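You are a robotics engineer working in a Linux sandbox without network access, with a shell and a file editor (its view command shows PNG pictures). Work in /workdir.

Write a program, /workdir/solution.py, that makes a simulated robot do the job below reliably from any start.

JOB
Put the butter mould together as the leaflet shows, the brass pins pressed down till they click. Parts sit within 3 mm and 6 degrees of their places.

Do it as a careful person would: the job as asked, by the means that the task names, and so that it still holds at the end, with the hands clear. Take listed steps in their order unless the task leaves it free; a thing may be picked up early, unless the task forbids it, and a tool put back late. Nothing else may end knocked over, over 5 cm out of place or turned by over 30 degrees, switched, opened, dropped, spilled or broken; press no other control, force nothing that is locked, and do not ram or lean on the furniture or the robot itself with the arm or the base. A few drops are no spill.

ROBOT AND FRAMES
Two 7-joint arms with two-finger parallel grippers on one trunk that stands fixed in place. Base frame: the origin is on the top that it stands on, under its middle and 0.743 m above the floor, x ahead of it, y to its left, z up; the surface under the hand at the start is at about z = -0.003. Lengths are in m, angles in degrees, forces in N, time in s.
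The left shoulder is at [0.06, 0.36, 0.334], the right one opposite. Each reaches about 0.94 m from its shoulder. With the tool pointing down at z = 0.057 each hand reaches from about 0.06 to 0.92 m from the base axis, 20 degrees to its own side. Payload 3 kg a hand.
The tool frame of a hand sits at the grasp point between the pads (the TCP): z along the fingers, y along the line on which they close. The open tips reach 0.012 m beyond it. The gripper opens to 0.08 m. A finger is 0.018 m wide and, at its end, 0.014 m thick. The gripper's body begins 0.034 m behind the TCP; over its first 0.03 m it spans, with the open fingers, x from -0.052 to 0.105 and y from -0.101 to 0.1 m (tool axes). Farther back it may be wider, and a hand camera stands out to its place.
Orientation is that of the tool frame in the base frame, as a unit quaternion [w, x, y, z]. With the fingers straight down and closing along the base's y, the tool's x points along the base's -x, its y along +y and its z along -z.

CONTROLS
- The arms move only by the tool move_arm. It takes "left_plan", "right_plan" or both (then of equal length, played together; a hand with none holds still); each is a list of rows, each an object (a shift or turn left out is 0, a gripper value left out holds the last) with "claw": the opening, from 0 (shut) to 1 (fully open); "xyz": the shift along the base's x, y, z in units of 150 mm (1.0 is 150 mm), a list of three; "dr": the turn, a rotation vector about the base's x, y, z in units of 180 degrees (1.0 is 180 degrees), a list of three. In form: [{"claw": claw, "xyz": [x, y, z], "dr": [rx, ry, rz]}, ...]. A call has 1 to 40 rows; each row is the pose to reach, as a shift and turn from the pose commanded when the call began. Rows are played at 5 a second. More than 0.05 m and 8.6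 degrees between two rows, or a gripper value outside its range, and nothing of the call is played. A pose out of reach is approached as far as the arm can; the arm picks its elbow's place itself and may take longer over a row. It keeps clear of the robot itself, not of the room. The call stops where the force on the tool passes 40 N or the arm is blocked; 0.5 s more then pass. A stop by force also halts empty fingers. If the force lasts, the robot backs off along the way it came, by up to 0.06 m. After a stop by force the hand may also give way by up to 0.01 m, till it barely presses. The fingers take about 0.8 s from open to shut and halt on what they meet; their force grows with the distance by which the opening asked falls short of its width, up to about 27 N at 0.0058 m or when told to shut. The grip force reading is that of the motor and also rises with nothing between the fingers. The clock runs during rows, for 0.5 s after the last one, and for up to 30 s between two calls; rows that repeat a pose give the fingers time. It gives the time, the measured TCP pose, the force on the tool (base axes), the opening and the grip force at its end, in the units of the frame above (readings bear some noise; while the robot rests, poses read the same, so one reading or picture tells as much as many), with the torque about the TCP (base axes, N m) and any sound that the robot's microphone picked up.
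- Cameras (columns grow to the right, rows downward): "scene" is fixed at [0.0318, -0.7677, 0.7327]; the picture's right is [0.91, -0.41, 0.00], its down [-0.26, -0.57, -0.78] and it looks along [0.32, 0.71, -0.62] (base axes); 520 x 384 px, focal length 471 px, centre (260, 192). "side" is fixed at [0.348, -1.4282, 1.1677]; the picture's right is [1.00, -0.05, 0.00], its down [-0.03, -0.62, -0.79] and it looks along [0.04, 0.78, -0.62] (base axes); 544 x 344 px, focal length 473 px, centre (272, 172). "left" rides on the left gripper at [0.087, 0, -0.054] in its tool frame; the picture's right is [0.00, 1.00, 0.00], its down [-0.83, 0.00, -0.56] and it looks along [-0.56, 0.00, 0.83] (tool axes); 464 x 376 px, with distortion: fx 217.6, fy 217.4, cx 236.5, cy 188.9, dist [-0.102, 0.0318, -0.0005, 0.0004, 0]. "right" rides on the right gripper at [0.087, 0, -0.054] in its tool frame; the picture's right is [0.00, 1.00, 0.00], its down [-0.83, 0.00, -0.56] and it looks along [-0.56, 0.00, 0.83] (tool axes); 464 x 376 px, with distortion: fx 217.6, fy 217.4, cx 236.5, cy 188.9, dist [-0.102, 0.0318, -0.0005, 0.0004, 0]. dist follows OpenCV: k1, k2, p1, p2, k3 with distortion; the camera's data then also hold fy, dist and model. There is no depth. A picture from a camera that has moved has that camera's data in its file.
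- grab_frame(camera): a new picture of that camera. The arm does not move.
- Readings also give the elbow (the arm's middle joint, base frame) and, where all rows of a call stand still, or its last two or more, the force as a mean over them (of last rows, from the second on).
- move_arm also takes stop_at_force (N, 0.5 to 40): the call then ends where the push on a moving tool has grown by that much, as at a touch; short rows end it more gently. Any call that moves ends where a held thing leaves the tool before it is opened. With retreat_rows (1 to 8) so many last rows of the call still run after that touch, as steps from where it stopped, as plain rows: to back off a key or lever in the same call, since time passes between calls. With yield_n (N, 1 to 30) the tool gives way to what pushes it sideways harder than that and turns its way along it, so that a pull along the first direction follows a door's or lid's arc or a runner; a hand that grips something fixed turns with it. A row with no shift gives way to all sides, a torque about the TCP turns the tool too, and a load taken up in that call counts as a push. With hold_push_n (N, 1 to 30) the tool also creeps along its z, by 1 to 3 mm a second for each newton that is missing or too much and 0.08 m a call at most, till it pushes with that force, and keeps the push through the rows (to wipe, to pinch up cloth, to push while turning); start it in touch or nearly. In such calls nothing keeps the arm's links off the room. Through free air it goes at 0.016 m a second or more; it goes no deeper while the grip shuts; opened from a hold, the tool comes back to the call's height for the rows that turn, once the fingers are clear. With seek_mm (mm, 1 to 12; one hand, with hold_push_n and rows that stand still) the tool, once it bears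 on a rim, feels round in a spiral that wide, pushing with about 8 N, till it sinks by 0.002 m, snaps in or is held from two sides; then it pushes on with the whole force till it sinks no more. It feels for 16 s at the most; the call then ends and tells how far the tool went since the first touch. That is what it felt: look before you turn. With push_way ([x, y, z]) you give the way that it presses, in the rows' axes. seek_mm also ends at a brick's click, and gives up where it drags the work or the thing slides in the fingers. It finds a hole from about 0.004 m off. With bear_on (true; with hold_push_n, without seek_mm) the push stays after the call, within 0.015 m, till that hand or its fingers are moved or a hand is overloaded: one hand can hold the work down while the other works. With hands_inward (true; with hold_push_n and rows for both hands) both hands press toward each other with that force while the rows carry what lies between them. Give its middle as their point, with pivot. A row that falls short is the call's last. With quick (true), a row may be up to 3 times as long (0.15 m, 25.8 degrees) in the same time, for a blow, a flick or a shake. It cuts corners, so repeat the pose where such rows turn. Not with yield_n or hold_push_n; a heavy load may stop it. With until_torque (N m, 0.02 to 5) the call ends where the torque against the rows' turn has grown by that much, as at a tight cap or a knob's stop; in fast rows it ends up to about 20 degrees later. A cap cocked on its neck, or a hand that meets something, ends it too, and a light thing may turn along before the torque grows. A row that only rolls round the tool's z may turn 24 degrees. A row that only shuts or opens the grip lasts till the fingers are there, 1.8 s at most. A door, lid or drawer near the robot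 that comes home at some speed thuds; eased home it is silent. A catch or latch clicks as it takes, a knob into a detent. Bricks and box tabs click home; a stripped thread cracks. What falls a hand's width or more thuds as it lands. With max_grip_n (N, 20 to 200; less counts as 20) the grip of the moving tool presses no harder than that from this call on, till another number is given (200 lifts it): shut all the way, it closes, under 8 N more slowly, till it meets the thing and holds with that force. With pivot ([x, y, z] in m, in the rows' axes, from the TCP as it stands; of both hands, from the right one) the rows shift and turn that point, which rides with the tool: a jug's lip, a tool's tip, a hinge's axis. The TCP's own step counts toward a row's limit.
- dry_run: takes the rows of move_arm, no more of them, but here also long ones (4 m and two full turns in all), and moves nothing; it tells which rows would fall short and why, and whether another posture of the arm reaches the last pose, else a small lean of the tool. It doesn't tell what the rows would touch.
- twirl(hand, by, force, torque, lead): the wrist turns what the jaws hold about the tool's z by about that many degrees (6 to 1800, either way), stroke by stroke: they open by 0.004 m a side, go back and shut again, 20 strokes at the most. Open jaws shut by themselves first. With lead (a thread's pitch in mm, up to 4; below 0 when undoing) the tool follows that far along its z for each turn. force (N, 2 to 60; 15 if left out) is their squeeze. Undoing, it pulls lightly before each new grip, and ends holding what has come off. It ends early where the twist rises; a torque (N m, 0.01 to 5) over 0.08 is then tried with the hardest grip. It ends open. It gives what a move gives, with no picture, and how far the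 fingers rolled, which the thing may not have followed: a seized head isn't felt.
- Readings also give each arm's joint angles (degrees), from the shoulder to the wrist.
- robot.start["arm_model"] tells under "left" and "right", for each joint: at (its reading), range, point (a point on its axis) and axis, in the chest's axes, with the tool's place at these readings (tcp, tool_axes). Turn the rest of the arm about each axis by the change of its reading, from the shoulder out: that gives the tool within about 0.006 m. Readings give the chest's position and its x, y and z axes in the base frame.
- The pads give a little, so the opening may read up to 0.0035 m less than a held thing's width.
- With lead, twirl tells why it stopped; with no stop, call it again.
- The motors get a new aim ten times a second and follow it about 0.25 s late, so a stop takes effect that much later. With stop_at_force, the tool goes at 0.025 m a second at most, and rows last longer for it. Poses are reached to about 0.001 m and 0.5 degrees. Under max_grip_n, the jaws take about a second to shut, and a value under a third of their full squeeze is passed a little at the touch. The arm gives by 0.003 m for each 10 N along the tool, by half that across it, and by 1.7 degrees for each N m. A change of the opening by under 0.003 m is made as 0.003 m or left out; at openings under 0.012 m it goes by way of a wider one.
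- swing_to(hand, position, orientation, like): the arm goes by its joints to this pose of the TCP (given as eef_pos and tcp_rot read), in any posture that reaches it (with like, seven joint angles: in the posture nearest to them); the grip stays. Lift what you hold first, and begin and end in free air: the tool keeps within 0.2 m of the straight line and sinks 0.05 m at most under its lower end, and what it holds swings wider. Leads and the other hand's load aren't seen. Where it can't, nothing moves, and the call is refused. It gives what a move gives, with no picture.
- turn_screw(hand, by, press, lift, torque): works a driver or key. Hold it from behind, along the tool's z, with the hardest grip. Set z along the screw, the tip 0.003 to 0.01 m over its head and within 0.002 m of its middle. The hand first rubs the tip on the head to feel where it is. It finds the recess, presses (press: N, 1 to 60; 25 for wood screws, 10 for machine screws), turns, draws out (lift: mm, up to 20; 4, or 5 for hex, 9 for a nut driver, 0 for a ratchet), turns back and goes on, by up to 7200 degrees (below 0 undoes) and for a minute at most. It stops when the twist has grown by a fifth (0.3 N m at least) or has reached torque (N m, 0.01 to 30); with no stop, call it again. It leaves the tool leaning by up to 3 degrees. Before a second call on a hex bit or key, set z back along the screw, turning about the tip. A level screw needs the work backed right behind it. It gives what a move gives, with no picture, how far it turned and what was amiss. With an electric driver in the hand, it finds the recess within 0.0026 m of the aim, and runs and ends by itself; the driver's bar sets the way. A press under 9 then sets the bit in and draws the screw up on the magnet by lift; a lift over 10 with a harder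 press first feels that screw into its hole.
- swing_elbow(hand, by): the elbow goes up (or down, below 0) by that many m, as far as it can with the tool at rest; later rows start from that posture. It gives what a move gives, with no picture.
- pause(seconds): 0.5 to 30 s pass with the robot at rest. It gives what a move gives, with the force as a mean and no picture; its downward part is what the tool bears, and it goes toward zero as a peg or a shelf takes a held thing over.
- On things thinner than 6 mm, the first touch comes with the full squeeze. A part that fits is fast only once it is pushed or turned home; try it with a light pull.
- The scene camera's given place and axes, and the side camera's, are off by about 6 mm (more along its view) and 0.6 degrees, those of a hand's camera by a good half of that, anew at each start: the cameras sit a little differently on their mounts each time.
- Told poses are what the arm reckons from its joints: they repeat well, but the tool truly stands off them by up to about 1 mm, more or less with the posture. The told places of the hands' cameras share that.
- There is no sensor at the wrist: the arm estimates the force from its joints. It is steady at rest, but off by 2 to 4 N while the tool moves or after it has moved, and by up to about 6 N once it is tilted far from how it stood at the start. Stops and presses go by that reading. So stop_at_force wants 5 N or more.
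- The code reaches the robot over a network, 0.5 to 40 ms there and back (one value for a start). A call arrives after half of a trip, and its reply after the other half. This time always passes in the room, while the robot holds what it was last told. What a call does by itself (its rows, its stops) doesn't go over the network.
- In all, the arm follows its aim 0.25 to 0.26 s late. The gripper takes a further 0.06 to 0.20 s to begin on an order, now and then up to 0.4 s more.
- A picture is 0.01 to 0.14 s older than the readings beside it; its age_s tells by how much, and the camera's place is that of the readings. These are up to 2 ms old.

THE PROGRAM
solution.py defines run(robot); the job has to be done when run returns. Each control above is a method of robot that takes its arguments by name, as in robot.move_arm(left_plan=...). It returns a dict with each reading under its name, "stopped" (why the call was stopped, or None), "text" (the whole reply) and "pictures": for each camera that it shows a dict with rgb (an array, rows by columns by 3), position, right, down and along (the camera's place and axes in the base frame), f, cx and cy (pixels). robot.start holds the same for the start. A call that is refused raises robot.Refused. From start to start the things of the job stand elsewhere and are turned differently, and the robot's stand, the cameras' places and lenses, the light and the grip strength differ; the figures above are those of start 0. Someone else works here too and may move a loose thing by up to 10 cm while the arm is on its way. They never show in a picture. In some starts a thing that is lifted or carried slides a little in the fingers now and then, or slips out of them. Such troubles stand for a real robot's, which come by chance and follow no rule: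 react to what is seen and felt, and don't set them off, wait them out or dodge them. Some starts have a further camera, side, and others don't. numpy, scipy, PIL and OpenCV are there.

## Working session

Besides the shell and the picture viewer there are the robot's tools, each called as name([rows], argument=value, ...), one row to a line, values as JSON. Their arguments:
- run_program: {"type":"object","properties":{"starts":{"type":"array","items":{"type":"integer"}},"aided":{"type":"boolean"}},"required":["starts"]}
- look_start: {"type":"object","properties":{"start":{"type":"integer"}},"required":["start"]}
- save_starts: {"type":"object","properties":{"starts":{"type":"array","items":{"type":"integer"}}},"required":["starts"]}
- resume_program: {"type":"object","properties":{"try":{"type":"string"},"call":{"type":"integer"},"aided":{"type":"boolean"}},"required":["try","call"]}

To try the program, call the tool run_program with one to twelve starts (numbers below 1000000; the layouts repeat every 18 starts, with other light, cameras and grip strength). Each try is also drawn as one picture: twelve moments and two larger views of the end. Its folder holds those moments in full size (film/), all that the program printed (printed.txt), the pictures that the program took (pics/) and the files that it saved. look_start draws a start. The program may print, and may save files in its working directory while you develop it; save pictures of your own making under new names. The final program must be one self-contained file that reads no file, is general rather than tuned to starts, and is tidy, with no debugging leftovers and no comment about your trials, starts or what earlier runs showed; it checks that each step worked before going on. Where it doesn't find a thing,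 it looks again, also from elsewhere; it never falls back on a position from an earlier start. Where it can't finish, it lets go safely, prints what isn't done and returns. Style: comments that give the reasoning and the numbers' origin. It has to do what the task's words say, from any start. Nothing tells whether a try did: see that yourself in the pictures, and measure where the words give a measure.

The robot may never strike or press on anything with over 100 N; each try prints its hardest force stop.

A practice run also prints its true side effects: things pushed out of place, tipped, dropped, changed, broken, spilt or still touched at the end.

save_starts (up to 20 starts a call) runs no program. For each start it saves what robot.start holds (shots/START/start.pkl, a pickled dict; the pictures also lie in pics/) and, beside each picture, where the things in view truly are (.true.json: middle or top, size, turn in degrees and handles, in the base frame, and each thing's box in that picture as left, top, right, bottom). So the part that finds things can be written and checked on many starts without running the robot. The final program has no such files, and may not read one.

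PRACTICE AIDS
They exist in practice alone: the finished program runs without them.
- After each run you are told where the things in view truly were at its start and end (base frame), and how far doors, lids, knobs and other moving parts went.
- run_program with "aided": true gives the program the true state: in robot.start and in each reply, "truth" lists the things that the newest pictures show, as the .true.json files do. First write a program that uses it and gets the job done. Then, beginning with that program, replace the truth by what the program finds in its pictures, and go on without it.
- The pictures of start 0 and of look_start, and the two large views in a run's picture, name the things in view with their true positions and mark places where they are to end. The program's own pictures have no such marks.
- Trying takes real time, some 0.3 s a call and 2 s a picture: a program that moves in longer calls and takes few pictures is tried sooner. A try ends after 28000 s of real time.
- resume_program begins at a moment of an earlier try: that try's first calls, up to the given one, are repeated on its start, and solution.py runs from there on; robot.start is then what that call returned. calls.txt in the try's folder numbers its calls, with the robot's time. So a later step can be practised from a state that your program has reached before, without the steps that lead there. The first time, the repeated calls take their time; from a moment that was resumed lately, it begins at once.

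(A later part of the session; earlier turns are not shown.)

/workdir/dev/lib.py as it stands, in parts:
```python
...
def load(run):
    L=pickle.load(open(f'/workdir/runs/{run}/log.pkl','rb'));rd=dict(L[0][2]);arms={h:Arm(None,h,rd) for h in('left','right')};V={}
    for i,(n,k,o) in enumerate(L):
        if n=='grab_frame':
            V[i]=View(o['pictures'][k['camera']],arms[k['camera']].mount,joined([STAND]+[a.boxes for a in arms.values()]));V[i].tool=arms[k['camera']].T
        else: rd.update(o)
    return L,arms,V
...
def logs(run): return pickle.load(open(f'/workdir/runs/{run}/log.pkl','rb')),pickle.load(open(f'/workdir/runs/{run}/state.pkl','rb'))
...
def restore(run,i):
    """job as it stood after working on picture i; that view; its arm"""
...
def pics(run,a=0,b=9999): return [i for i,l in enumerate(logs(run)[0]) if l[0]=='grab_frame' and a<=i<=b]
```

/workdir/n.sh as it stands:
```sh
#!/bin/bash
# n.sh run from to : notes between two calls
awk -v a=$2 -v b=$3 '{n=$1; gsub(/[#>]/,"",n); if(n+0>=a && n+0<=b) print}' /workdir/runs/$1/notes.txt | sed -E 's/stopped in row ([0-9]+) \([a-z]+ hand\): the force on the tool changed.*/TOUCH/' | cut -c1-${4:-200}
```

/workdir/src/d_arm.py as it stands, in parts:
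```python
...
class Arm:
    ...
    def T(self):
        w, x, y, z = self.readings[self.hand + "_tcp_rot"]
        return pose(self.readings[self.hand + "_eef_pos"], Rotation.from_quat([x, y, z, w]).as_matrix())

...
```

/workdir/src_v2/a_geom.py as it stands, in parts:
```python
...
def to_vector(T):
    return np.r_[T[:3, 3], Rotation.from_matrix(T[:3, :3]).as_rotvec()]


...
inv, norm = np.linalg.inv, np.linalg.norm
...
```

View /workdir/dev/a.png

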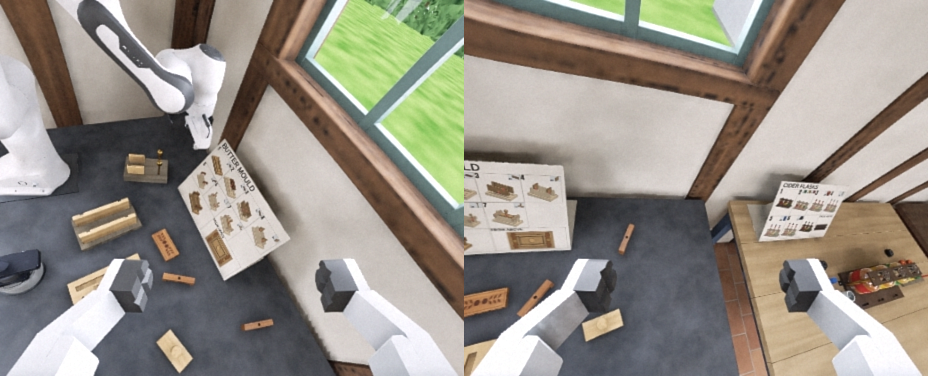

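run_program(starts=[9,10,13,14,15,23,2,3], aided=true)

```text
start 9: the program ran to its end; ended at 1911 s after 1152 calls; force stops 0; side effects: none; picture: runs/015_start9/film.png
truly, at the start (base frame, m): butter mould base middle [0.191, -0.177, 0.009], turned -176.0 degrees; carved print block middle [0.287, -0.383, 0.009], turned -146.0 degrees; grooved side middle [0.285, 0.028, 0.038], turned 6.0 degrees; end piece middle [0.354, 0.177, 0.042], turned -72.0 degrees; wooden yoke middle [0.448, -0.414, 0.016], turned 39.0 degrees; grooved side middle [0.292, -0.038, 0.038], turned 6.0 degrees; end piece middle [0.371, 0.124, 0.042], turned -72.0 degrees; wooden yoke middle [0.386, -0.558, 0.016], turned 179.0 degrees; butter presser middle [0.436, -0.274, 0.038], turned -17.0 degrees; brass pin middle [0.439, 0.205, 0.057], turned -72.0 degrees; brass pin middle [0.457, 0.152, 0.057], turned -72.0 degrees; leaflet middle [0.649, -0.207, 0.131], turned -90.0 degrees; short drainer middle [0.401, 0.163, 0.013], turned -72.0 degrees; long drainer middle [0.288, -0.005, 0.008], turned -84.0 degrees
truly, at the end (base frame, m): butter mould base middle [0.218, -0.198, 0.009], turned -169.0 degrees; carved print block middle [0.219, -0.198, 0.026], turned -169.0 degrees; grooved side middle [0.224, -0.231, 0.044], turned 11.0 degrees; end piece middle [0.159, -0.211, 0.048], turned -169.0 degrees; wooden yoke middle [0.295, -0.184, 0.075], turned -165.0 degrees; grooved side middle [0.212, -0.166, 0.045], turned -169.0 degrees; end piece middle [0.277, -0.187, 0.048], turned 11.0 degrees; wooden yoke middle [0.146, -0.213, 0.074], turned 12.0 degrees; butter presser middle [0.219, -0.198, 0.076], turned 11.0 degrees; brass pin middle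 [0.296, -0.184, 0.059], turned -65.0 degrees; brass pin middle [0.144, -0.214, 0.06], turned -25.0 degrees
Setback: the base is not where it was.
Setback: the base is not where it was.
Setback: the base is not where it was.
Setback: the base is not where it was.
Setback: the base is not where it was.
Setback: the base is not where it was.
Setback: the base is not where it was.
Setback: the base is not where it was.
Setback: the base is not where it was.
Setback: the base is not where it was.
Not done: grooved side.
cpu 641 calls 1153 pics 206

start 10: the program ran to its end; ended at 449 s after 271 calls; force stops 0; side effects: none; picture: runs/015_start10/film.png
truly, at the start (base frame, m): butter mould base middle [0.201, 0.212, 0.007], turned -177.0 degrees; carved print block middle [0.314, 0.01, 0.006], turned -114.0 degrees; grooved side middle [0.383, 0.429, 0.036], turned -18.0 degrees; end piece middle [0.303, 0.636, 0.04], turned -115.0 degrees; wooden yoke middle [0.375, -0.191, 0.014], turned -173.0 degrees; grooved side middle [0.363, 0.366, 0.036], turned -18.0 degrees; end piece middle [0.279, 0.585, 0.04], turned -115.0 degrees; wooden yoke middle [0.414, 0.035, 0.014], turned 163.0 degrees; butter presser middle [0.429, 0.226, 0.036], turned -174.0 degrees; brass pin middle [0.384, 0.599, 0.054], turned -115.0 degrees; brass pin middle [0.361, 0.548, 0.054], turned -114.0 degrees; long drainer middle [0.373, 0.398, 0.006], turned -108.0 degrees; leaflet middle [0.602, 0.177, 0.128], turned -93.0 degrees; short drainer middle [0.327, 0.594, 0.011], turned -115.0 degrees
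truly, at the end (base frame, m): butter mould base middle [0.201, 0.212, 0.007], turned -177.0 degrees; carved print block middle [0.201, 0.212, 0.023], turned -177.0 degrees; grooved side middle [0.316, 0.058, 0.028], turned -4.0 degrees; end piece middle [0.303, 0.636, 0.04], turned -115.0 degrees; wooden yoke middle [0.375, -0.191, 0.014], turned -173.0 degrees; grooved side middle [0.203, 0.179, 0.042], turned 3.0 degrees; end piece middle [0.279, 0.585, 0.04], turned -115.0 degrees; wooden yoke middle [0.414, 0.035, 0.014], turned 163.0 degrees; butter presser middle [0.429, 0.226, 0.036], turned -174.0 degrees; brass pin middle [0.384, 0.599, 0.054], turned -115.0 degrees; brass pin middle [0.361, 0.548, 0.054], turned -114.0 degrees
Setback: the base is not where it was.
Setback: the base is not where it was.
Setback: the base is not where it was.
Setback: the base is not where it was.
Setback: the base is not where it was.
Setback: the base is not where it was.
Giving up: the base is not where it was.
Not done: grooved side, end piece, yoke, brass pin, presser.
cpu 56 calls 272 pics 50

start 13: the program ran to its end; ended at 1077 s after 853 calls; force stops 0; side effects: none; picture: runs/015_start13/film.png
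truly, at the start (base frame, m): butter mould base middle [0.264, 0.163, 0.004], turned -4.0 degrees; carved print block middle [0.396, -0.07, 0.003], turned 108.0 degrees; grooved side middle [0.476, 0.336, 0.033], turned -19.0 degrees; end piece middle [0.362, 0.512, 0.037], turned -105.0 degrees; wooden yoke middle [0.183, 0.012, 0.011], turned 94.0 degrees; grooved side middle [0.454, 0.274, 0.033], turned -19.0 degrees; end piece middle [0.347, 0.458, 0.037], turned -105.0 degrees; wooden yoke middle [0.315, -0.27, 0.011], turned 124.0 degrees; butter presser middle [0.483, 0.077, 0.033], turned 87.0 degrees; brass pin middle [0.449, 0.489, 0.051], turned -105.0 degrees; brass pin middle [0.434, 0.435, 0.051], turned -105.0 degrees; short drainer middle [0.393, 0.475, 0.008], turned -105.0 degrees; leaflet middle [0.672, 0.08, 0.125], turned -99.0 degrees; long drainer middle [0.465, 0.305, 0.003], turned -109.0 degrees
truly, at the end (base frame, m): butter mould base middle [0.294, 0.196, 0.004], turned -28.0 degrees; carved print block middle [0.294, 0.196, 0.02], turned -28.0 degrees; grooved side middle [0.475, 0.335, 0.033], turned -19.0 degrees; end piece middle [0.362, 0.512, 0.037], turned -105.0 degrees; wooden yoke middle [0.183, 0.012, 0.011], turned 94.0 degrees; grooved side middle [0.309, 0.226, 0.039], turned 152.0 degrees; end piece middle [0.347, 0.458, 0.037], turned -105.0 degrees; wooden yoke middle [0.315, -0.27, 0.011], turned 124.0 degrees; butter presser middle [0.483, 0.077, 0.033], turned 87.0 degrees; brass pin middle [0.449, 0.489, 0.051], turned -105.0 degrees; brass pin middle [0.434, 0.435, 0.051], turned -105.0 degrees
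Setback: the grooved side slipped out of the fingers.
Setback: the print block does not sit in its place.
Not done: print block, grooved side, end piece, yoke, brass pin, presser.
cpu 150 calls 854 pics 150

start 14: the program ran to its end; ended at 715 s after 507 calls; force stops 0; side effects: none; picture: runs/015_start14/film.png
truly, at the start (base frame, m): butter mould base middle [0.251, -0.305, 0.011], turned 157.0 degrees; carved print block middle [0.435, -0.293, 0.011], turned 101.0 degrees; grooved side middle [0.422, -0.006, 0.04], turned 6.0 degrees; end piece middle [0.286, 0.129, 0.044], turned -91.0 degrees; wooden yoke middle [0.43, -0.433, 0.018], turned -165.0 degrees; grooved side middle [0.429, -0.071, 0.04], turned 6.0 degrees; end piece middle [0.285, 0.073, 0.044], turned -91.0 degrees; wooden yoke middle [0.525, -0.525, 0.018], turned 89.0 degrees; butter presser middle [0.348, -0.537, 0.04], turned -131.0 degrees; brass pin middle [0.376, 0.127, 0.059], turned -91.0 degrees; brass pin middle [0.375, 0.071, 0.059], turned -91.0 degrees; leaflet middle [0.677, -0.208, 0.133], turned -80.0 degrees; long drainer middle [0.426, -0.039, 0.01], turned -84.0 degrees; short drainer middle [0.326, 0.1, 0.015], turned -91.0 degrees
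truly, at the end (base frame, m): butter mould base middle [0.252, -0.305, 0.011], turned 157.0 degrees; carved print block middle [0.252, -0.305, 0.027], turned -23.0 degrees; grooved side middle [0.239, -0.335, 0.046], turned -23.0 degrees; end piece middle [0.197, -0.28, 0.05], turned -23.0 degrees; wooden yoke middle [0.181, -0.273, 0.076], turned 157.0 degrees; grooved side middle [0.265, -0.275, 0.046], turned 156.0 degrees; end piece middle [0.307, -0.328, 0.05], turned 157.0 degrees; wooden yoke middle [0.323, -0.336, 0.076], turned 156.0 degrees; butter presser middle [0.252, -0.305, 0.078], turned -23.0 degrees; brass pin middle [0.18, -0.273, 0.062], turned -24.0 degrees; brass pin middle [0.323, -0.336, 0.061], turned 66.0 degrees
Setback: the left arm did not get through.
Setback: the left arm did not get through.
Setback: the right arm did not get through.
Setback: the right arm did not get through.
Setback: the right arm did not get through.
Setback: the right arm did not get through.
Setback: the right arm did not get through.
Setback: the right arm did not get through.
The butter mould is put together.
cpu 105 calls 508 pics 84

start 15: the program ran to its end; ended at 893 s after 565 calls; force stops 0; side effects: none; picture: runs/015_start15/film.png
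truly, at the start (base frame, m): butter mould base middle [0.396, -0.242, 0.007], turned -172.0 degrees; carved print block middle [0.317, -0.398, 0.007], turned -90.0 degrees; grooved side middle [0.356, -0.025, 0.036], turned -12.0 degrees; end piece middle [0.399, 0.155, 0.04], turned -125.0 degrees; wooden yoke middle [0.173, -0.658, 0.014], turned 179.0 degrees; grooved side middle [0.341, -0.09, 0.036], turned -12.0 degrees; end piece middle [0.366, 0.109, 0.04], turned -125.0 degrees; wooden yoke middle [0.268, -0.518, 0.014], turned -11.0 degrees; butter presser middle [0.393, -0.529, 0.036], turned -180.0 degrees; brass pin middle [0.472, 0.103, 0.055], turned -125.0 degrees; brass pin middle [0.44, 0.057, 0.055], turned -125.0 degrees; leaflet middle [0.621, -0.299, 0.129], turned -99.0 degrees; long drainer middle [0.349, -0.057, 0.006], turned -102.0 degrees; short drainer middle [0.415, 0.109, 0.011], turned -125.0 degrees
truly, at the end (base frame, m): butter mould base middle [0.581, -0.861, 0.007], turned 173.0 degrees; carved print block middle [0.587, -0.875, 0.029], turned -7.0 degrees; grooved side middle [0.401, -0.675, 0.003], turned 141.0 degrees; end piece middle [0.276, -0.682, 0.001], turned -98.0 degrees; wooden yoke middle [0.595, -0.959, 0.017], turned 83.0 degrees; grooved side middle [0.388, -0.79, 0.013], turned 137.0 degrees; end piece middle [0.436, -0.785, 0.001], turned 26.0 degrees; wooden yoke middle [0.318, -0.26, 0.005], turned 36.0 degrees; butter presser middle [0.393, -0.529, 0.036], turned -180.0 degrees; brass pin middle [0.525, -0.207, 0.003], turned 175.0 degrees; brass pin middle [0.448, -0.82, 0.026], turned 34.0 degrees
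Setback: the left arm did not get the grooved side into its place.
Setback: the left arm did not get through.
Setback: the left arm did not get through.
Setback: the brass pin does not sit in its place.
Setback: the base is not where it was.
Setback: the base was not found.
Setback: the base was not found.
Setback: the base was not found.
Giving up: the base was not found.
Not done: brass pin, presser.
cpu 161 calls 566 pics 114

start 23: the program ran to its end; ended at 813 s after 534 calls; force stops 0; side effects: none; picture: runs/015_start23/film.png
truly, at the start (base frame, m): butter mould base middle [0.329, 0.245, 0.004], turned -6.0 degrees; carved print block middle [0.286, 0.015, 0.004], turned -116.0 degrees; grooved side middle [0.46, 0.448, 0.033], turned -8.0 degrees; end piece middle [0.429, 0.614, 0.037], turned -74.0 degrees; wooden yoke middle [0.353, -0.039, 0.011], turned 164.0 degrees; grooved side middle [0.451, 0.383, 0.033], turned -8.0 degrees; end piece middle [0.444, 0.56, 0.037], turned -74.0 degrees; wooden yoke middle [0.387, -0.218, 0.011], turned -97.0 degrees; butter presser middle [0.462, 0.047, 0.033], turned 80.0 degrees; brass pin middle [0.515, 0.639, 0.052], turned -74.0 degrees; brass pin middle [0.531, 0.585, 0.052], turned -74.0 degrees; leaflet middle [0.639, 0.137, 0.125], turned -102.0 degrees; long drainer middle [0.455, 0.416, 0.003], turned -98.0 degrees; short drainer middle [0.475, 0.598, 0.008], turned -74.0 degrees
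truly, at the end (base frame, m): butter mould base middle [0.363, 0.238, 0.004], turned 3.0 degrees; carved print block middle [0.363, 0.238, 0.02], turned -177.0 degrees; grooved side middle [0.361, 0.271, 0.039], turned -177.0 degrees; end piece middle [0.302, 0.234, 0.043], turned -177.0 degrees; wooden yoke middle [0.29, 0.233, 0.069], turned -177.0 degrees; grooved side middle [0.365, 0.204, 0.039], turned 3.0 degrees; end piece middle [0.424, 0.24, 0.043], turned -177.0 degrees; wooden yoke middle [0.441, 0.241, 0.069], turned 3.0 degrees; butter presser middle [0.364, 0.238, 0.071], turned 3.0 degrees; brass pin middle [0.441, 0.241, 0.054], turned -87.0 degrees; brass pin middle [0.288, 0.233, 0.054], turned -110.0 degrees
Setback: the print block does not sit in its place.
Setback: the right arm missed the print block.
Setback: the right arm missed the print block.
Setback: the right arm missed the print block.
Setback: the right arm missed the print block.
Setback: the base is not where it was.
Giving up: the right arm missed the print block.
Not done: print block, brass pin.
cpu 157 calls 535 pics 91

start 2: the program ran to its end; ended at 974 s after 827 calls; force stops 0; side effects: none; picture: runs/015_start2/film.png
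truly, at the start (base frame, m): butter mould base middle [0.38, -0.051, 0.003], turned -139.0 degrees; carved print block middle [0.292, -0.275, 0.003], turned -103.0 degrees; grooved side middle [0.358, 0.171, 0.032], turned 6.0 degrees; end piece middle [0.351, 0.348, 0.036], turned -91.0 degrees; wooden yoke middle [0.45, -0.507, 0.01], turned -48.0 degrees; grooved side middle [0.365, 0.105, 0.032], turned 6.0 degrees; end piece middle [0.35, 0.292, 0.036], turned -91.0 degrees; wooden yoke middle [0.514, -0.253, 0.01], turned 92.0 degrees; butter presser middle [0.401, -0.305, 0.032], turned -87.0 degrees; brass pin middle [0.441, 0.347, 0.051], turned -91.0 degrees; brass pin middle [0.44, 0.291, 0.051], turned -91.0 degrees; leaflet middle [0.612, 0.041, 0.125], turned -85.0 degrees; short drainer middle [0.391, 0.32, 0.007], turned -91.0 degrees; long drainer middle [0.362, 0.138, 0.002], turned -84.0 degrees
truly, at the end (base frame, m): butter mould base middle [0.389, -0.037, 0.003], turned -151.0 degrees; carved print block middle [0.389, -0.036, 0.02], turned -151.0 degrees; grooved side middle [0.373, -0.008, 0.038], turned -151.0 degrees; end piece middle [0.351, 0.348, 0.036], turned -91.0 degrees; wooden yoke middle [0.45, -0.507, 0.01], turned -48.0 degrees; grooved side middle [0.365, 0.105, 0.032], turned 6.0 degrees; end piece middle [0.35, 0.292, 0.036], turned -91.0 degrees; wooden yoke middle [0.514, -0.253, 0.01], turned 92.0 degrees; butter presser middle [0.401, -0.305, 0.032], turned -87.0 degrees; brass pin middle [0.441, 0.347, 0.051], turned -91.0 degrees; brass pin middle [0.44, 0.291, 0.051], turned -91.0 degrees
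Setback: the print block does not sit in its place.
Not done: print block, grooved side, end piece, yoke, brass pin, presser.
cpu 101 calls 828 pics 144

start 3: the program ran to its end; ended at 542 s after 371 calls; force stops 0; side effects: none; picture: runs/015_start3/film.png
truly, at the start (base frame, m): butter mould base middle [0.275, 0.206, 0.001], turned -63.0 degrees; carved print block middle [0.389, -0.039, 0.001], turned 164.0 degrees; grooved side middle [0.379, 0.454, 0.03], turned -8.0 degrees; end piece middle [0.475, 0.591, 0.034], turned -81.0 degrees; wooden yoke middle [0.312, -0.152, 0.008], turned -107.0 degrees; grooved side middle [0.369, 0.388, 0.03], turned -8.0 degrees; end piece middle [0.483, 0.536, 0.034], turned -81.0 degrees; wooden yoke middle [0.427, 0.071, 0.008], turned -37.0 degrees; butter presser middle [0.473, 0.231, 0.03], turned -137.0 degrees; brass pin middle [0.563, 0.605, 0.049], turned -81.0 degrees; brass pin middle [0.572, 0.55, 0.049], turned -81.0 degrees; leaflet middle [0.68, 0.162, 0.123], turned -97.0 degrees; short drainer middle [0.518, 0.57, 0.005], turned -81.0 degrees; long drainer middle [0.374, 0.421, 0.0], turned -98.0 degrees
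truly, at the end (base frame, m): butter mould base middle [0.274, 0.205, 0.001], turned -63.0 degrees; carved print block middle [0.273, 0.205, 0.018], turned 117.0 degrees; grooved side middle [0.245, 0.19, 0.036], turned -63.0 degrees; end piece middle [0.302, 0.152, 0.04], turned 116.0 degrees; wooden yoke middle [0.312, -0.152, 0.008], turned -107.0 degrees; grooved side middle [0.345, 0.245, 0.009], turned 117.0 degrees; end piece middle [0.483, 0.536, 0.034], turned -81.0 degrees; wooden yoke middle [0.427, 0.071, 0.008], turned -37.0 degrees; butter presser middle [0.473, 0.231, 0.03], turned -137.0 degrees; brass pin middle [0.563, 0.605, 0.049], turned -81.0 degrees; brass pin middle [0.572, 0.55, 0.049], turned -81.0 degrees
Setback: the grooved side does not sit in its place.
Setback: the grooved side does not sit in its place.
Setback: the right arm missed the grooved side.
Setback: the right arm missed the grooved side.
Setback: the right arm missed the grooved side.
Setback: the left arm missed the grooved side.
Setback: the left arm missed the grooved side.
Giving up: the right arm missed the grooved side.
Not done: grooved side, end piece, yoke, brass pin, presser.
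cpu 106 calls 372 pics 68
```

```bash
cd /workdir && grep -nE "SETBACK|press|plan|REFUSED|SLID|short " runs/015_start15/notes.txt | cut -d: -f2- | grep -v "track\|discover\|calib" | cut -c1-150 | head -60
```

```text
42> plan left <print off[2 -4.2 0.4 -0 -0 3.3] err[0.3 0.3 0.4 0.3 0]> 0.85 [0.017 0 -0.02 0 0 0] seat [0 0 0.017]
68> short 0.51 <print off[-0.4 0.3 -0.3 -0 -0.1 0.1] err[-0.5 0.1 0.6 0.3 0]>
73> plan left <grooved off[0 0 0 0 0 -0.1] err[0.3 0.1 0.2 -0.6 0]> 0.00 [-0 0 -0.052 0 0 0] seat [0 -0.033 0.014]
97> short -0.21 <grooved off[0.2 0.2 0 0.2 -0.1 -0.1] err[-0.2 -0.6 -0.3 0.4 0]>
102> plan left <grooved off[-0.1 0.1 -0 0 -0 -0] err[-0.6 -0.3 -0.3 -0.5 0]> 0.00 [-0 0 -0.052 0 0 0] seat [0 0.033 0.014]
126> short 3.97 <grooved off[0 0 0.1 0.1 -0 -0.2] err[-1.7 -1 -0.2 0.2 2]>
132> short 3.84 <grooved off[-0.3 -0 -0.2 -0 0.2 0.1] err[-1.6 -0.9 -0.3 -0.4 3]>
135> held <grooved off[2.2 -0.1 0.5 -0 2.3 -0.2] err[-1 -0.6 -0.9 -0.3 2]> 0.71 0.52 SLID
138> short 6.07 <grooved off[0 0 0 0 0 0] err[-0.8 -0.6 -1.1 0.5 1]>
144> short 6.08 <grooved off[0.7 0.1 -0.3 0.1 0.5 -0] err[-0 -1 -1 0.4 1]>
150> short 6.55 <grooved off[0.2 0.2 -0 0.2 0 -0] err[-1.2 -0.5 -1.5 0.5 0]>
156> short 2.93 <grooved off[0.3 0.1 -0.2 0.1 0.1 -0] err[-0.3 -1 -1 0.3 3]>
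159> held <grooved off[-1.7 0 -0.1 0.1 -1.9 0.1] err[-0.4 -1 -1 -0.5 2]> 0.75 0.59 SLID
162> short 7.19 <grooved off[0 0 0 0 0 0] err[-0.9 -0 -1 -0.6 0]>
168> short 5.36 <grooved off[-0.1 0.1 -0.1 0.1 0.1 -0.1] err[-1.1 -0.4 -0.6 -0.4 0]>
169> SETBACK the left arm did not get the grooved side into its place
170> plan left <grooved off[-0.1 0.1 -0.1 0.1 0.1 -0.1] err[-0.9 -0.6 -0.5 -0.5 0]> 5.00 [0 -0 -0.052 -0.003 -0.007 -0] TABLE [0.24 0.33 0]
171> SETBACK the left arm did not get through
181> plan left <grooved off[0 0 0 0 0 0] err[-0.2 0 0.3 179.8 90]> 6.58 [-0 0.009 -0.032 -0.257 2.092 -2.092] TABLE [-0.196 0.272 0.088]
206> short -0.21 <grooved off[-0.2 -0 0 0.2 -0.1 -0] err[0 -0.1 0.1 -172.5 90]>
209> plan right <grooved off[0 0 0 0 0 0] err[-0.3 0 0.2 37.6 90]> 0.44 [-0 0 -0.052 0 0 3.142] seat [0 0.033 0.014]
235> short -0.37 <grooved off[-0.4 0.2 0.2 0.1 -0 0.2] err[0.7 0.5 -0.3 -179.5 180]>
240> plan right <end off[0.2 -0 0 -0 0 0] err[-0.6 -0.9 0.1 -0.2 0]> 0.00 [-0 0 -0.044 -0 0 -1.571] seat [0.06 0 0.022]
264> short 0.31 <end off[-0 -0.2 0 -0 0 -0] err[0.8 0.5 0.1 0.4 0]>
269> plan left <end off[0 -0 0 0 0 0.1] err[0.6 -0.1 -0.1 -0.2 0]> 0.02 [-0 0 -0.044 -0 0 -1.571] seat [-0.06 0 0.022]
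294> short -0.18 <end off[0.1 0.3 0.1 0.1 0 -0] err[-0.1 -0.2 -0.4 -0.6 0]>
299> plan right <yoke off[-5.3 -3.8 -0.1 0 0 1.7] err[-0.5 0.1 0.1 -0.3 0]> 1.48 [-0 0 -0.034 0 0 1.571] seat [0.078 0 0.058]
324> short -0.49 <yoke off[0 0.1 0.2 0.1 -0.2 -0] err[0.4 -0.4 -0.4 -0.4 0]>
334> plan right <yoke off[1.6 -0.8 -0.1 0 -0 -1.8] err[-0.5 -0 0.1 0.2 0]> 4.84 [-0 0 -0.038 -0.546 0.546 1.501] seat [-0.078 0 0.058]
358> short -0.28 <yoke off[-0.6 -0.1 -0 0 0.1 -0.1] err[0.6 0.1 -0.2 0.2 0]>
368> plan left <brass off[0.1 -0.2 -0 0 0 -0] err[0 -0.6 -0.5 -0.3 0]> 0.00 [-0 0 -0.1 0 0 1.047] seat [0.078 0 0.008]
384> SETBACK the left arm did not get through
391> plan right <brass off[-0.1 -0.1 0 -0 -0 -0] err[-0.5 -0.6 -0.4 -0.4 0]> 0.00 [-0 0 -0.1 0 0 1.047] seat [0.078 0 0.008]
415> short 3.26 <brass off[-0.3 0 -0.2 0.1 0.2 0] err[0.3 0.3 -0.6 0.6 0]>
429> press right True 0.49 [-0 0 -0.118 0 0 1.047]
439> SETBACK the brass pin does not sit in its place
447> plan right <brass off[0 0 0 0 0 0] err[-3 2.1 2.7 2.3 0]> 0.01 [-0 0 -0.1 0 0 1.047] seat [0.078 0 0.008]
464> SETBACK the base is not where it was
488> SETBACK the base was not found
512> SETBACK the base was not found
536> SETBACK the base was not found
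560> SETBACK the base was not found
```

View /workdir/runs/015_start15/film.png

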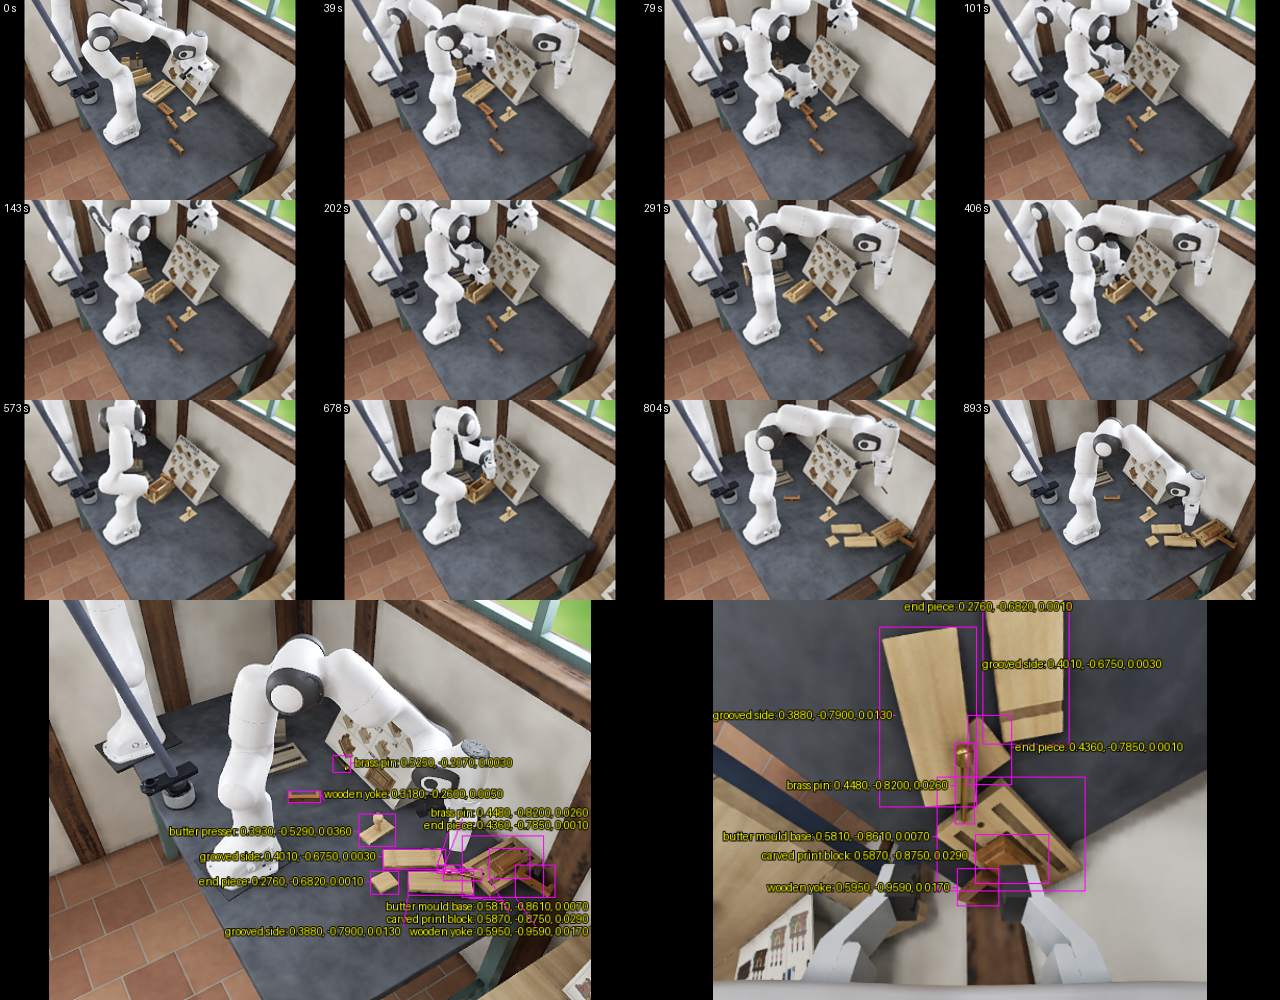

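```bash
cd /workdir && ./n.sh 015_start15 102 133 170; ./n.sh 015_start15 168 181 260;  ./n.sh 015_start15 378 391 260; ./n.sh 015_start15 429 447 170
```

```text
  #102 move l 139.30 [400.9 -275.4 195.8] [61 38 1 83 -0 59 70] [0.1 -0.4 -1.8] 30.00   
102> plan left <grooved off[-0.1 0.1 -0 0 -0 -0] err[-0.6 -0.3 -0.3 -0.5 0]> 0.00 [-0 0 -0.052 0 0 0] seat [0 0.033 0.014]
  #103 swin l 142.70 [355.8 -25 175.9] [50 4 2 140 -0 36 40] [0.8 -0.7 -1.6] 30.00   
  #104 move l 143.40 [355.8 -25.3 175.9] [50 4 2 140 -0 36 40] [0.9 -0.7 -1.7] 30.00   
106> track <long off[-0.6 1.6 -0.5 0.1 -0.1 -3.5] err[-0.7 -0.7 -0.3 -0.5 0]> 0.84 317
106> aim <grooved off[0.1 -0 -0 0 -0 -0] err[-0.6 -0.5 -0.2 -0.6 0]> 0.89 141
  #108 move l 146.20 [355 -24.9 105.6] [50 14 2 140 -2 26 42] [1.5 0.2 -0.6] 30.00   
110> track <long off[-0.7 1.5 -0.7 -0 -0.1 -3.5] err[-0.8 -0.7 -0.5 -0.5 0]> 0.81 379
110> aim <grooved off[0 0 -0 0 -0 -0.1] err[-0.8 -0.5 -0.4 -0.6 0]> 0.81 173
  #112 move l 148.40 [355.3 -26.2 85.8] [52 17 0 140 0 23 40] [1 -0.5 -1] 30.00   
  #113 move l 150.30 [355.4 -25 55.1] [53 22 -0 139 -0 19 41] [1.7 -0.7 -0.8] 30.00   
  #114 move l 151.40 [355.4 -25 55.2] [53 22 -0 139 -0 19 41] [1.5 -1.1 -0.7] 14.00   
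  #115 move l 153.40 [355.5 -24.7 85.2] [53 17 -0 140 -0 23 41] [0.5 -0.7 -2.9] 14.00   
  #116 move l 155.30 [355.2 -24.9 175.4] [52 4 0 140 -0 36 41] [1.2 -0.7 -2.3] 14.00   
  #117 swin l 159.70 [390.6 -210.1 182] [57 28 3 102 -2 50 -110] [0.8 -0.8 -2.6] 14.00   
119> held <grooved off[-0 -0 0.1 -0.1 -0 -0.2] err[-1.2 -1 -0.7 0.3 0]> 0.66 0.65 
119> track <base off[-0.6 1.1 -0.6 -0 0 -0.7] err[-1.1 -0.7 -0.3 0.3 0]> 0.89 262
  #121 move l 163.90 [390.2 -210.2 91.8] [58 38 2 102 -2 41 -110] [1.1 -0.5 -1.3] 14.00   
123> held <grooved off[0.2 0 0.6 0.1 0.4 -0.2] err[-1.1 -0.9 -0.8 0.4 0]> 0.77 0.72 
123> track <base off[-0.8 0.9 -0.5 0.1 0.1 -0.8] err[-1.3 -0.9 -0.3 0.2 0]> 0.85 437
  #125 move l 166.80 [389.7 -209.8 91.1] [58 37 2 102 -3 40 -110] [1 0.2 -1.5] 14.00   
  #126 move l 170.90 [390 -210.9 65.5] [58 40 2 101 -3 38 -110] [-0.2 -0.3 -1.3] 14.00 TOUCH
126> short 3.97 <grooved off[0 0 0.1 0.1 -0 -0.2] err[-1.7 -1 -0.2 0.2 2]>
  #127 move l 172.00 [390 -209.9 91.1] [57 38 3 102 -3 41 -110] [1.4 -1 -1.7] 14.00   
129> held <grooved off[2.3 0 0.3 0 2.2 -0.2] err[-0.9 -0.9 -1.1 0.4 2]> 0.72 0.58 
129> track <base off[-0.3 0.5 -0.5 0.1 0.1 -0.7] err[-0.9 -0.4 -0.2 0.3 0]> 0.85 448
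  #131 move l 174.90 [390 -211.7 91.6] [57 38 3 101 -3 41 -110] [1.3 -0.1 -2.4] 14.00   
  #132 move l 178.90 [391.6 -210.9 65.1] [57 40 3 101 -4 38 -109] [0.3 1.6 0.5] 14.00 TOUCH
132> short 3.84 <grooved off[-0.3 -0 -0.2 -0 0.2 0.1] err[-1.6 -0.9 -0.3 -0.4 3]>
  #133 move l 180.00 [391.1 -210.8 91.4] [56 38 4 102 -3 41 -109] [0.7 0.5 -2.2] 14.00   
  #168 move l 225.70 [390.9 -212.2 67.3] [53 41 8 101 -7 39 -107] [1.8 0 -1.2] 14.00 TOUCH
168> short 5.36 <grooved off[-0.1 0.1 -0.1 0.1 0.1 -0.1] err[-1.1 -0.4 -0.6 -0.4 0]>
  #169 move l 226.80 [391.9 -212.5 92.1] [52 38 8 101 -7 41 -108] [1 -0.3 -2.6] 14.00   
169> SETBACK the left arm did not get the grooved side into its place
  #170 move l 228.50 [391.1 -212.3 196.4] [50 28 11 100 -6 52 -108] [0.6 -0.6 -2] 14.00   
170> plan left <grooved off[-0.1 0.1 -0.1 0.1 0.1 -0.1] err[-0.9 -0.6 -0.5 -0.5 0]> 5.00 [0 -0 -0.052 -0.003 -0.007 -0] TABLE [0.24 0.33 0]
  #171 swin l 233.90 [567 101.6 274.8] [26 7 1 119 0 54 -44] [0.7 -0.6 -1] 0.00 stopped (left hand): the held thing left the tool; the commanded pose is now the measured one heard: thud | stopped (left hand): the held thing left the tool; the commanded pose is
171> SETBACK the left arm did not get through
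  #172 swin l 235.90 [502.7 282.3 550.4] [11 -18 -1 106 -0 92 0] [0.2 -0.5 -0.5] 0.00   
  #173 swin r 238.10 [565.2 102.7 210.3] [19 42 26 79 1 74 58] [-0.1 1.1 0.2] 79.90   
  #176 swin r 241.50 [385 35.4 297.8] [18 9 32 111 3 81 20] [-0.4 0 -0.4] 79.90   
  #177 swin r 243.10 [597.3 -360.6 365.7] [-8 3 7 107 2 80 10] [-1.2 1.7 -0.3] 79.90   OFF [-16 3 16 108 1 80 10]
  #178 swin r 245.20 [412.9 -782 450.6] [-31 -2 -18 104 -1 79 1] [-0.7 1.9 -1.5] 79.90   OFF [-50 -2 -0 104 -0 78 -0]
  #179 swin l 247.00 [565.4 100.5 210.4] [25 19 -4 111 21 65 44] [0.8 0.1 -0.8] 0.00   
181> seek <grooved off[0 0 0 0 0 0] err[-0.2 0 0.3 179.8 90]> 0.85 [0.34 0.27 0.85 0.78 0.17 0.32]
181> plan left <grooved off[0 0 0 0 0 0] err[-0.2 0 0.3 179.8 90]> 6.58 [-0 0.009 -0.032 -0.257 2.092 -2.092] TABLE [-0.196 0.272 0.088]
  #379 move l 541.20 [472.5 101.9 131.7] [28 10 4 140 -2 30 -152] [1 -0.4 -1] 36.00   
  #380 move l 542.90 [472.4 101.9 101.4] [31 14 1 140 -1 26 -153] [0.4 -0.6 0.2] 36.00   
  #381 move l 544.10 [472.3 101.9 101.5] [31 14 1 140 -1 26 -153] [0.4 -0.6 0.3] 20.00   
  #382 move l 546.00 [472.2 102.1 131.9] [31 10 1 140 -1 30 -153] [1.2 -1 -1] 20.00   
  #383 move l 548.00 [472 102.1 221.7] [30 -1 2 138 -0 43 -153] [0.4 0.1 -2] 20.00   
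  #384 swin l 551.70 [502.2 -135.1 234] [48 25 1 98 -1 56 -22] [0.7 0.2 -1] 0.00 stopped (left hand): the held thing left the tool; the commanded pose is now the measured one heard: thud | stopped (left hand): the held thing left the tool; the commanded pose i
384> SETBACK the left arm did not get through
  #385 swin l 553.80 [601.5 264.9 450.2] [16 -2 -6 104 -0 78 0] [0.4 -0.8 -0.8] 0.00   
  #386 swin r 556.30 [500.4 -133.1 210.9] [7 8 15 127 18 60 44] [0 0.8 -0.8] 33.30   
  #389 swin r 560.40 [501.9 -137.6 210.9] [42 7 -10 127 -19 60 -43] [-0.4 0.9 0] 33.30   
391> seek <brass off[0 0 0 0 0 0] err[0.3 -1.9 0.5 14.3 86]> 0.48 [0.16 0.34 0.48 0.08]
391> plan right <brass off[-0.1 -0.1 0 -0 -0 -0] err[-0.5 -0.6 -0.4 -0.4 0]> 0.00 [-0 0 -0.1 0 0 1.047] seat [0.078 0 0.008]
  #429 move r 626.00 [474.3 -232.5 122.6] [17 5 0 150 -1 25 39] [-0.8 0.3 10.2] 0.00  heard: snap 
429> press right True 0.49 [-0 0 -0.118 0 0 1.047]
  #430 move r 627.80 [473 -232.4 168.5] [17 -3 1 150 -0 32 39] [-1.1 0.8 -0.6] 0.00   
  #431 move r 628.90 [473 -232.4 168.3] [17 -3 1 150 -0 32 39] [-1.3 0.8 -0.6] 49.80   
433> track <base off[1 0.7 -0.1 -0 -0 -0.7] err[0.4 0.7 0.2 0.3 0]> 0.65 540
433> seat <end off[-0 -0.8 0 0 -0 -0] err[0.8 -0.8 0.2 0.7 0]> 0.38 4
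433> seat <brass off[-0 0.1 -0 -0 -0 0] err[0.5 0.1 0.1 0.7 0]> 0.32 41
  #434 swin r 634.70 [402.5 -249.2 229.1] [20 -16 -10 151 17 60 42] [0.4 1.4 0.3] 49.80   
  #437 swin r 638.60 [397.8 -235.3 229.2] [19 -16 8 151 -17 60 -42] [-1.1 0.2 -0.3] 49.80   
439> seat <brass off[-0.1 -0.1 0 0 -0 0.1] err[0.8 -0 -0 0.5 0]> 0.37 81
439> SETBACK the brass pin does not sit in its place
  #440 swin r 643.30 [413.2 -782.3 449.8] [-42 -2 -8 104 -0 79 0] [-1 0.3 -1.2] 49.80   
  #441 swin l 645.70 [474.5 -230.6 210.6] [74 50 -23 64 -2 81 -58] [0.6 -0.1 -1.2] 0.00   
  #444 swin l 649.70 [601.3 264.9 450.1] [14 -2 -4 104 0 79 0] [0.6 -1.2 -1] 0.00   
  #445 swin r 652.20 [473.2 -233.8 210.9] [-32 -4 55 139 -18 57 -43] [0.1 1.3 -0.7] 49.80   
447> seek <brass off[0 0 0 0 0 0] err[-3 2.1 2.7 2.3 0]> 0.61 [0 0.61 0 0]
447> plan right <brass off[0 0 0 0 0 0] err[-3 2.1 2.7 2.3 0]> 0.01 [-0 0 -0.1 0 0 1.047] seat [0.078 0 0.008]
```

```bash
cd /workdir/dev && cat > e8.py <<'EOF'
from lib import *
run=sys.argv[1];a,b=int(sys.argv[2]),int(sys.argv[3]);L,S=logs(run)
j,v,arm=restore(run,pics(run,a,b)[1]);part=j.load(arm);B=j.base.T
for i in range(a,b):
    n,k,o=L[i]
    if n=='move_arm':
        arm.readings.update(o);T=inv(B)@arm.T@part.rest;r=k[arm.hand+'_plan'][-1]
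        e=Rotation.from_matrix(T[:3,:3]).as_euler('xyz',degrees=True)
        print(i,(T[:3,3]*1e3).round(1),e.round(2),'cmd',(inv(B)[:3,:3]@np.array(r.get('xyz',[0,0,0]))*150).round(1),(np.array(r.get('dr',[0,0,0]))*180).round(2))
    if n=='grab_frame':
        j2,_,_=restore(run,i);print('   base',(to_vector(inv(B)@j2.base.T)*U).round(2))
EOF
python e8.py 015_start15 117 170
```

```text
   base [ 0.26  0.17 -0.03 -0.18 -0.02  0.05]
121 [ 0.2 33.3 44.4] [ -0.11  -0.05 179.97] cmd [ -0.4  -0.2 -90.6] [ 0.09  0.2  -0.06]
   base [-0.  0.  0.  0. -0. -0.]
125 [-0.1 33.4 43.7] [  0.24   0.15 179.5 ] cmd [-0.1 -0.3  0. ] [-0.26 -0.23 -0.14]
126 [ 0.4 32.3 18.1] [  0.15   0.5  179.85] cmd [  0.2  -0.6 -32.1] [0.17 0.15 0.33]
127 [-0.2 33.5 43.7] [ -0.02  -0.29 179.97] cmd [-0.   0.1 26. ] [ 0.  0. -0.]
   base [ 0.36 -0.58  0.07 -0.02 -0.02  0.1 ]
131 [-0.4 31.7 44.2] [ -0.02  -0.29 179.97] cmd [ 0.2 -0.9  0.4] [-0.01 -0.06  0.22]
132 [ 1.9 32.1 17.7] [   0.15    0.39 -179.58] cmd [  0.5   0.7 -32.8] [-0.01 -0.06  0.22]
133 [ 0.8 32.4 44. ] [   0.1    -0.3  -179.69] cmd [-0.   0.1 26.2] [ 0.  0. -0.]
   base [ 0.41 -0.56  0.06 -0.02 -0.03  0.26]
137 [ 0.5 32.4 45. ] [   0.32   -2.04 -179.7 ] cmd [ 1.5 -0.   0.7] [-0.2   2.12 -0.23]
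138 [ 0.9 32.4 20.7] [  -0.27   -2.23 -179.92] cmd [  0.3  -0.3 -32.9] [ 0.28  0.31 -0.23]
139 [ 0.4 32.9 44.9] [ -0.27  -2.23 179.97] cmd [-0.   0.1 23.9] [-0. -0. -0.]
   base [ 0.59 -0.81  0.12 -0.02  0.    0.25]
143 [-4.3 32.8 44.5] [  0.27  -2.84 179.95] cmd [-4.8 -0.1 -0.4] [-0.49  0.58  0.1 ]
144 [-5.2 31.7 20.5] [  0.26  -2.95 179.95] cmd [ -0.7  -0.7 -32.6] [0.12 0.05 0.08]
145 [-5.6 31.8 44.3] [  0.01  -3.16 179.96] cmd [-0.   0.1 23.9] [ 0. -0.  0.]
   base [ 0.53 -0.95  0.14 -0.07 -0.06  0.23]
149 [ 3.2 32.9 44.8] [  0.31  -2.27 179.96] cmd [7.8 0.7 0.5] [-0.09 -0.87  0.07]
150 [ 3.5 30.9 21.2] [   0.45   -1.82 -179.93] cmd [ -0.2  -0.8 -32.6] [0.07 0.06 0.06]
151 [ 3.  32.3 43.9] [  0.31  -2.15 179.96] cmd [-0.   0.1 23.4] [ 0. -0. -0.]
   base [ 0.49 -0.86  0.27 -0.    0.01  0.2 ]
155 [-6.9 32.4 45. ] [  0.06  -2.48 179.96] cmd [-9.9 -0.1  0.5] [0.3  0.3  0.03]
156 [-7.4 32.  17.6] [  0.02  -3.05 179.85] cmd [ -0.3  -0.3 -32.8] [-0.01 -0.06  0.04]
157 [-7.2 32.4 44.7] [  -0.16   -2.23 -179.81] cmd [-0.   0.1 27.1] [-0. -0.  0.]
   base [ 0.68 -0.83  0.06 -0.09 -0.07  0.29]
161 [-0.2 34.  45.3] [   0.29   -0.77 -179.92] cmd [ 5.4  2.2 -0.2] [ 0.02 -1.91 -0.01]
162 [ 0.7 34.1 21.6] [  -0.02   -0.41 -179.92] cmd [ -0.2  -0.  -33.4] [ 0.25 -0.4   0.1 ]
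163 [ 0.5 34.3 44.2] [  -0.02   -0.41 -179.92] cmd [-0.   0.1 22.8] [0. 0. 0.]
   base [ 0.46 -0.93  0.28 -0.05 -0.03  0.29]
167 [-1.1 30.2 44.4] [   0.22   -0.19 -179.81] cmd [-0.5 -3.9  0.6] [-0.25  0.09  0.03]
168 [ 0.3 30.8 19.9] [   0.32   -0.43 -179.81] cmd [  1.4  -0.1 -32.4] [-0.03  0.33 -0.09]
169 [ 1.1 30.3 44.7] [   0.43   -0.55 -179.92] cmd [-0.   0.1 24.6] [ 0. -0.  0.]
```

```bash
cd /workdir && for r in 10 13 2; do echo == $r; grep -E "SETBACK|> seat|seek|SLID|> short|track <base" runs/015_start$r/notes.txt | awk '/SETBACK/{n++} {print; if(n>=1) m++; if(m>9) exit}' | tail -17 | cut -c1-130; done
```

```text
== 10
100> short -0.65 <grooved off[-0.6 0 0.3 0 -0.1 -0.2] err[0.5 0.4 1.9 0.3 0]>
104> track <base off[5 1.7 -0.6 -0.2 -0.1 -4.6] err[0.4 1 2.2 0.4 0]> 0.81 593
104> seat <grooved off[-0.1 0.3 0 -0 0 0.1] err[0.3 1.4 2.4 0.4 0]> 0.57 182
128> track <base off[6 1.6 -0.3 0.1 0.1 -4.8] err[1.5 0.8 2.4 0.2 0]> 0.73 78
131> short -1.45 <grooved off[0.2 0.3 -0.1 0.3 -0 -0.1] err[1.2 1.4 1.3 0 0]>
140> track <base off[5.7 2.4 -0.2 0.1 0 -4.6] err[1.2 1.7 2.5 0.4 0]> 0.83 138
155> track <base off[5.7 2.4 0 0 0 -4.6] err[1.2 1.7 2.7 0.4 0]> 0.00 0
155> SETBACK the base is not where it was
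166> seek <base off[0 0 0 0 0 0] err[0.2 0.5 2.5 0.4 0]> 0.87 [0.87]
172> track <base off[0 0 0 0 0 0] err[0.2 0.5 2.5 0.4 0]> 0.00 0
172> SETBACK the base is not where it was
183> seek <base off[0 0 0 0 0 0] err[0.2 0.2 2.6 0.4 0]> 0.87 [0.87]
189> track <base off[0 0 0 0 0 0] err[0.2 0.2 2.6 0.4 0]> 0.00 0
189> SETBACK the base is not where it was
200> seek <base off[0 0 0 0 0 0] err[-0 0.5 2.7 0.4 0]> 0.85 [0.85]
206> track <base off[0 0 0 0 0 0] err[-0 0.5 2.7 0.4 0]> 0.00 0
206> SETBACK the base is not where it was
== 13
59> track <base off[-2.5 -1.4 -0.2 -0 -0 0.4] err[-0.7 0.3 -0.1 0.4 0]> 0.95 320
63> track <base off[-2.2 -1.3 -0.3 0.1 0 0.4] err[-0.4 0.4 -0.2 0.4 0]> 0.89 261
66> short 0.59 <print off[0.3 -0.2 -0.1 -0.1 0.1 0.1] err[-0.8 0.3 0.7 0.3 0]>
70> track <base off[-2.3 -0.8 -0.4 -0 -0 0.4] err[-0.4 -0.1 -0.3 0.4 0]> 0.90 662
70> seat <print off[-0.1 0.7 0 0 0 0.4] err[-0.4 0.5 0.2 0.8 0]> 0.74 179
85> SETBACK the grooved side slipped out of the fingers
94> seek <grooved off[0 0 0 0 0 0] err[-1 -0.3 0.6 -0.1 0]> 0.88 [0.88 0.64 0.03 0.13 0 0.2 0.16 0.08]
113> track <base off[-2.7 -1 -0.2 -0 0 0.4] err[-0.9 -0.2 -0.1 0.4 0]> 0.89 257
117> track <base off[-2.2 -0.8 -0.3 0.1 0.1 0.4] err[-0.3 -0.1 -0.2 0.4 0]> 0.92 376
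120> short 4.29 <grooved off[0.1 0 0.2 -0 -0.2 -0] err[-1.1 -0.1 0.2 0.2 3]>
123> track <base off[-2.4 -0.9 -0.2 0.2 0 0.4] err[-0.5 -0.2 -0.1 0.4 0]> 0.92 379
126> short 4.60 <grooved off[0.4 -0.1 -0 -0 -0.1 0.2] err[-1.1 0.1 0.6 -0.6 3]>
129> track <base off[-2.5 -1 -0.4 0.2 0 0.3] err[-0.6 -0.3 -0.3 0.3 0]> 0.93 380
132> short 2.44 <grooved off[0 -0.1 0.3 -0.1 -0.3 0.2] err[-0.7 -0.4 0.3 -0.6 1]>
136> track <base off[-3 -0.7 -0.3 0.2 -0 0.5] err[-0.1 0 -0.2 -0.5 0]> 0.83 615
== 2
71> seat <print off[-0.2 -0 -0 0 -0 -0.2] err[0.1 0 -0.6 -0.7 0]> 0.92 142
90> track <base off[1.5 2.7 -0.1 -0 0 -3.1] err[0.4 0.1 0.2 -0.6 0]> 0.91 235
94> track <base off[1.8 2.6 0.1 0.1 0.1 -3] err[0.7 -0 0.4 -0.5 0]> 0.91 372
97> short -0.64 <grooved off[-0.1 0.1 -0.1 0.1 0.2 -0] err[0.2 0.5 -0.1 -0.5 0]>
101> track <base off[1.8 2.7 -0.1 -0.1 0 -3] err[0.7 0.1 0.2 -0.5 0]> 0.84 618
101> seat <grooved off[0.3 0 -0 0 0 -0] err[0.4 0.4 0.3 -0.5 0]> 0.79 185
108> seat <grooved off[0.3 -0.1 -0 0 0 -0] err[0.3 0.4 0.4 -0.5 0]> 0.85 370
108> SETBACK the print block does not sit in its place
114> seek <print off[0 0 0 0 0 0] err[-2.3 0.7 -6.8 -0.7 0]> 0.88 [0.88 0 0.21 0 0]
119> track <base off[1.4 2.7 -0.1 -0.1 -0 -3] err[0.4 0.1 0.2 -0.5 0]> 0.85 509
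123> track <base off[1.8 2.8 -0.1 0 0 -3.1] err[0.7 0.2 0.3 -0.6 0]> 0.78 555
132> track <base off[-0.1 0.5 -0.1 0.1 -0 -0] err[-0.1 0.1 0.2 0 0]> 0.76 604
138> track <base off[-0.4 0.2 -0 0.1 0 0] err[-0.4 -0.3 0.2 0.1 0]> 0.81 504
142> track <base off[-0.3 -0.2 -0.2 0 -0.1 -0] err[-0.2 -0.6 0.1 0.1 0]> 0.73 592
151> track <base off[-0.1 0.3 -0.3 0.3 0.1 -0.2] err[-0.1 -0 -0.1 -0.3 0]> 0.76 581
156> track <base off[-0 0.8 -0 0.3 0.2 -0.1] err[-0.1 0.5 0.2 -0.3 0]> 0.84 497
160> track <base off[0 0.6 -0.2 0 0.1 -0.1] err[-0 0.4 0 -0.3 0]> 0.74 590
```

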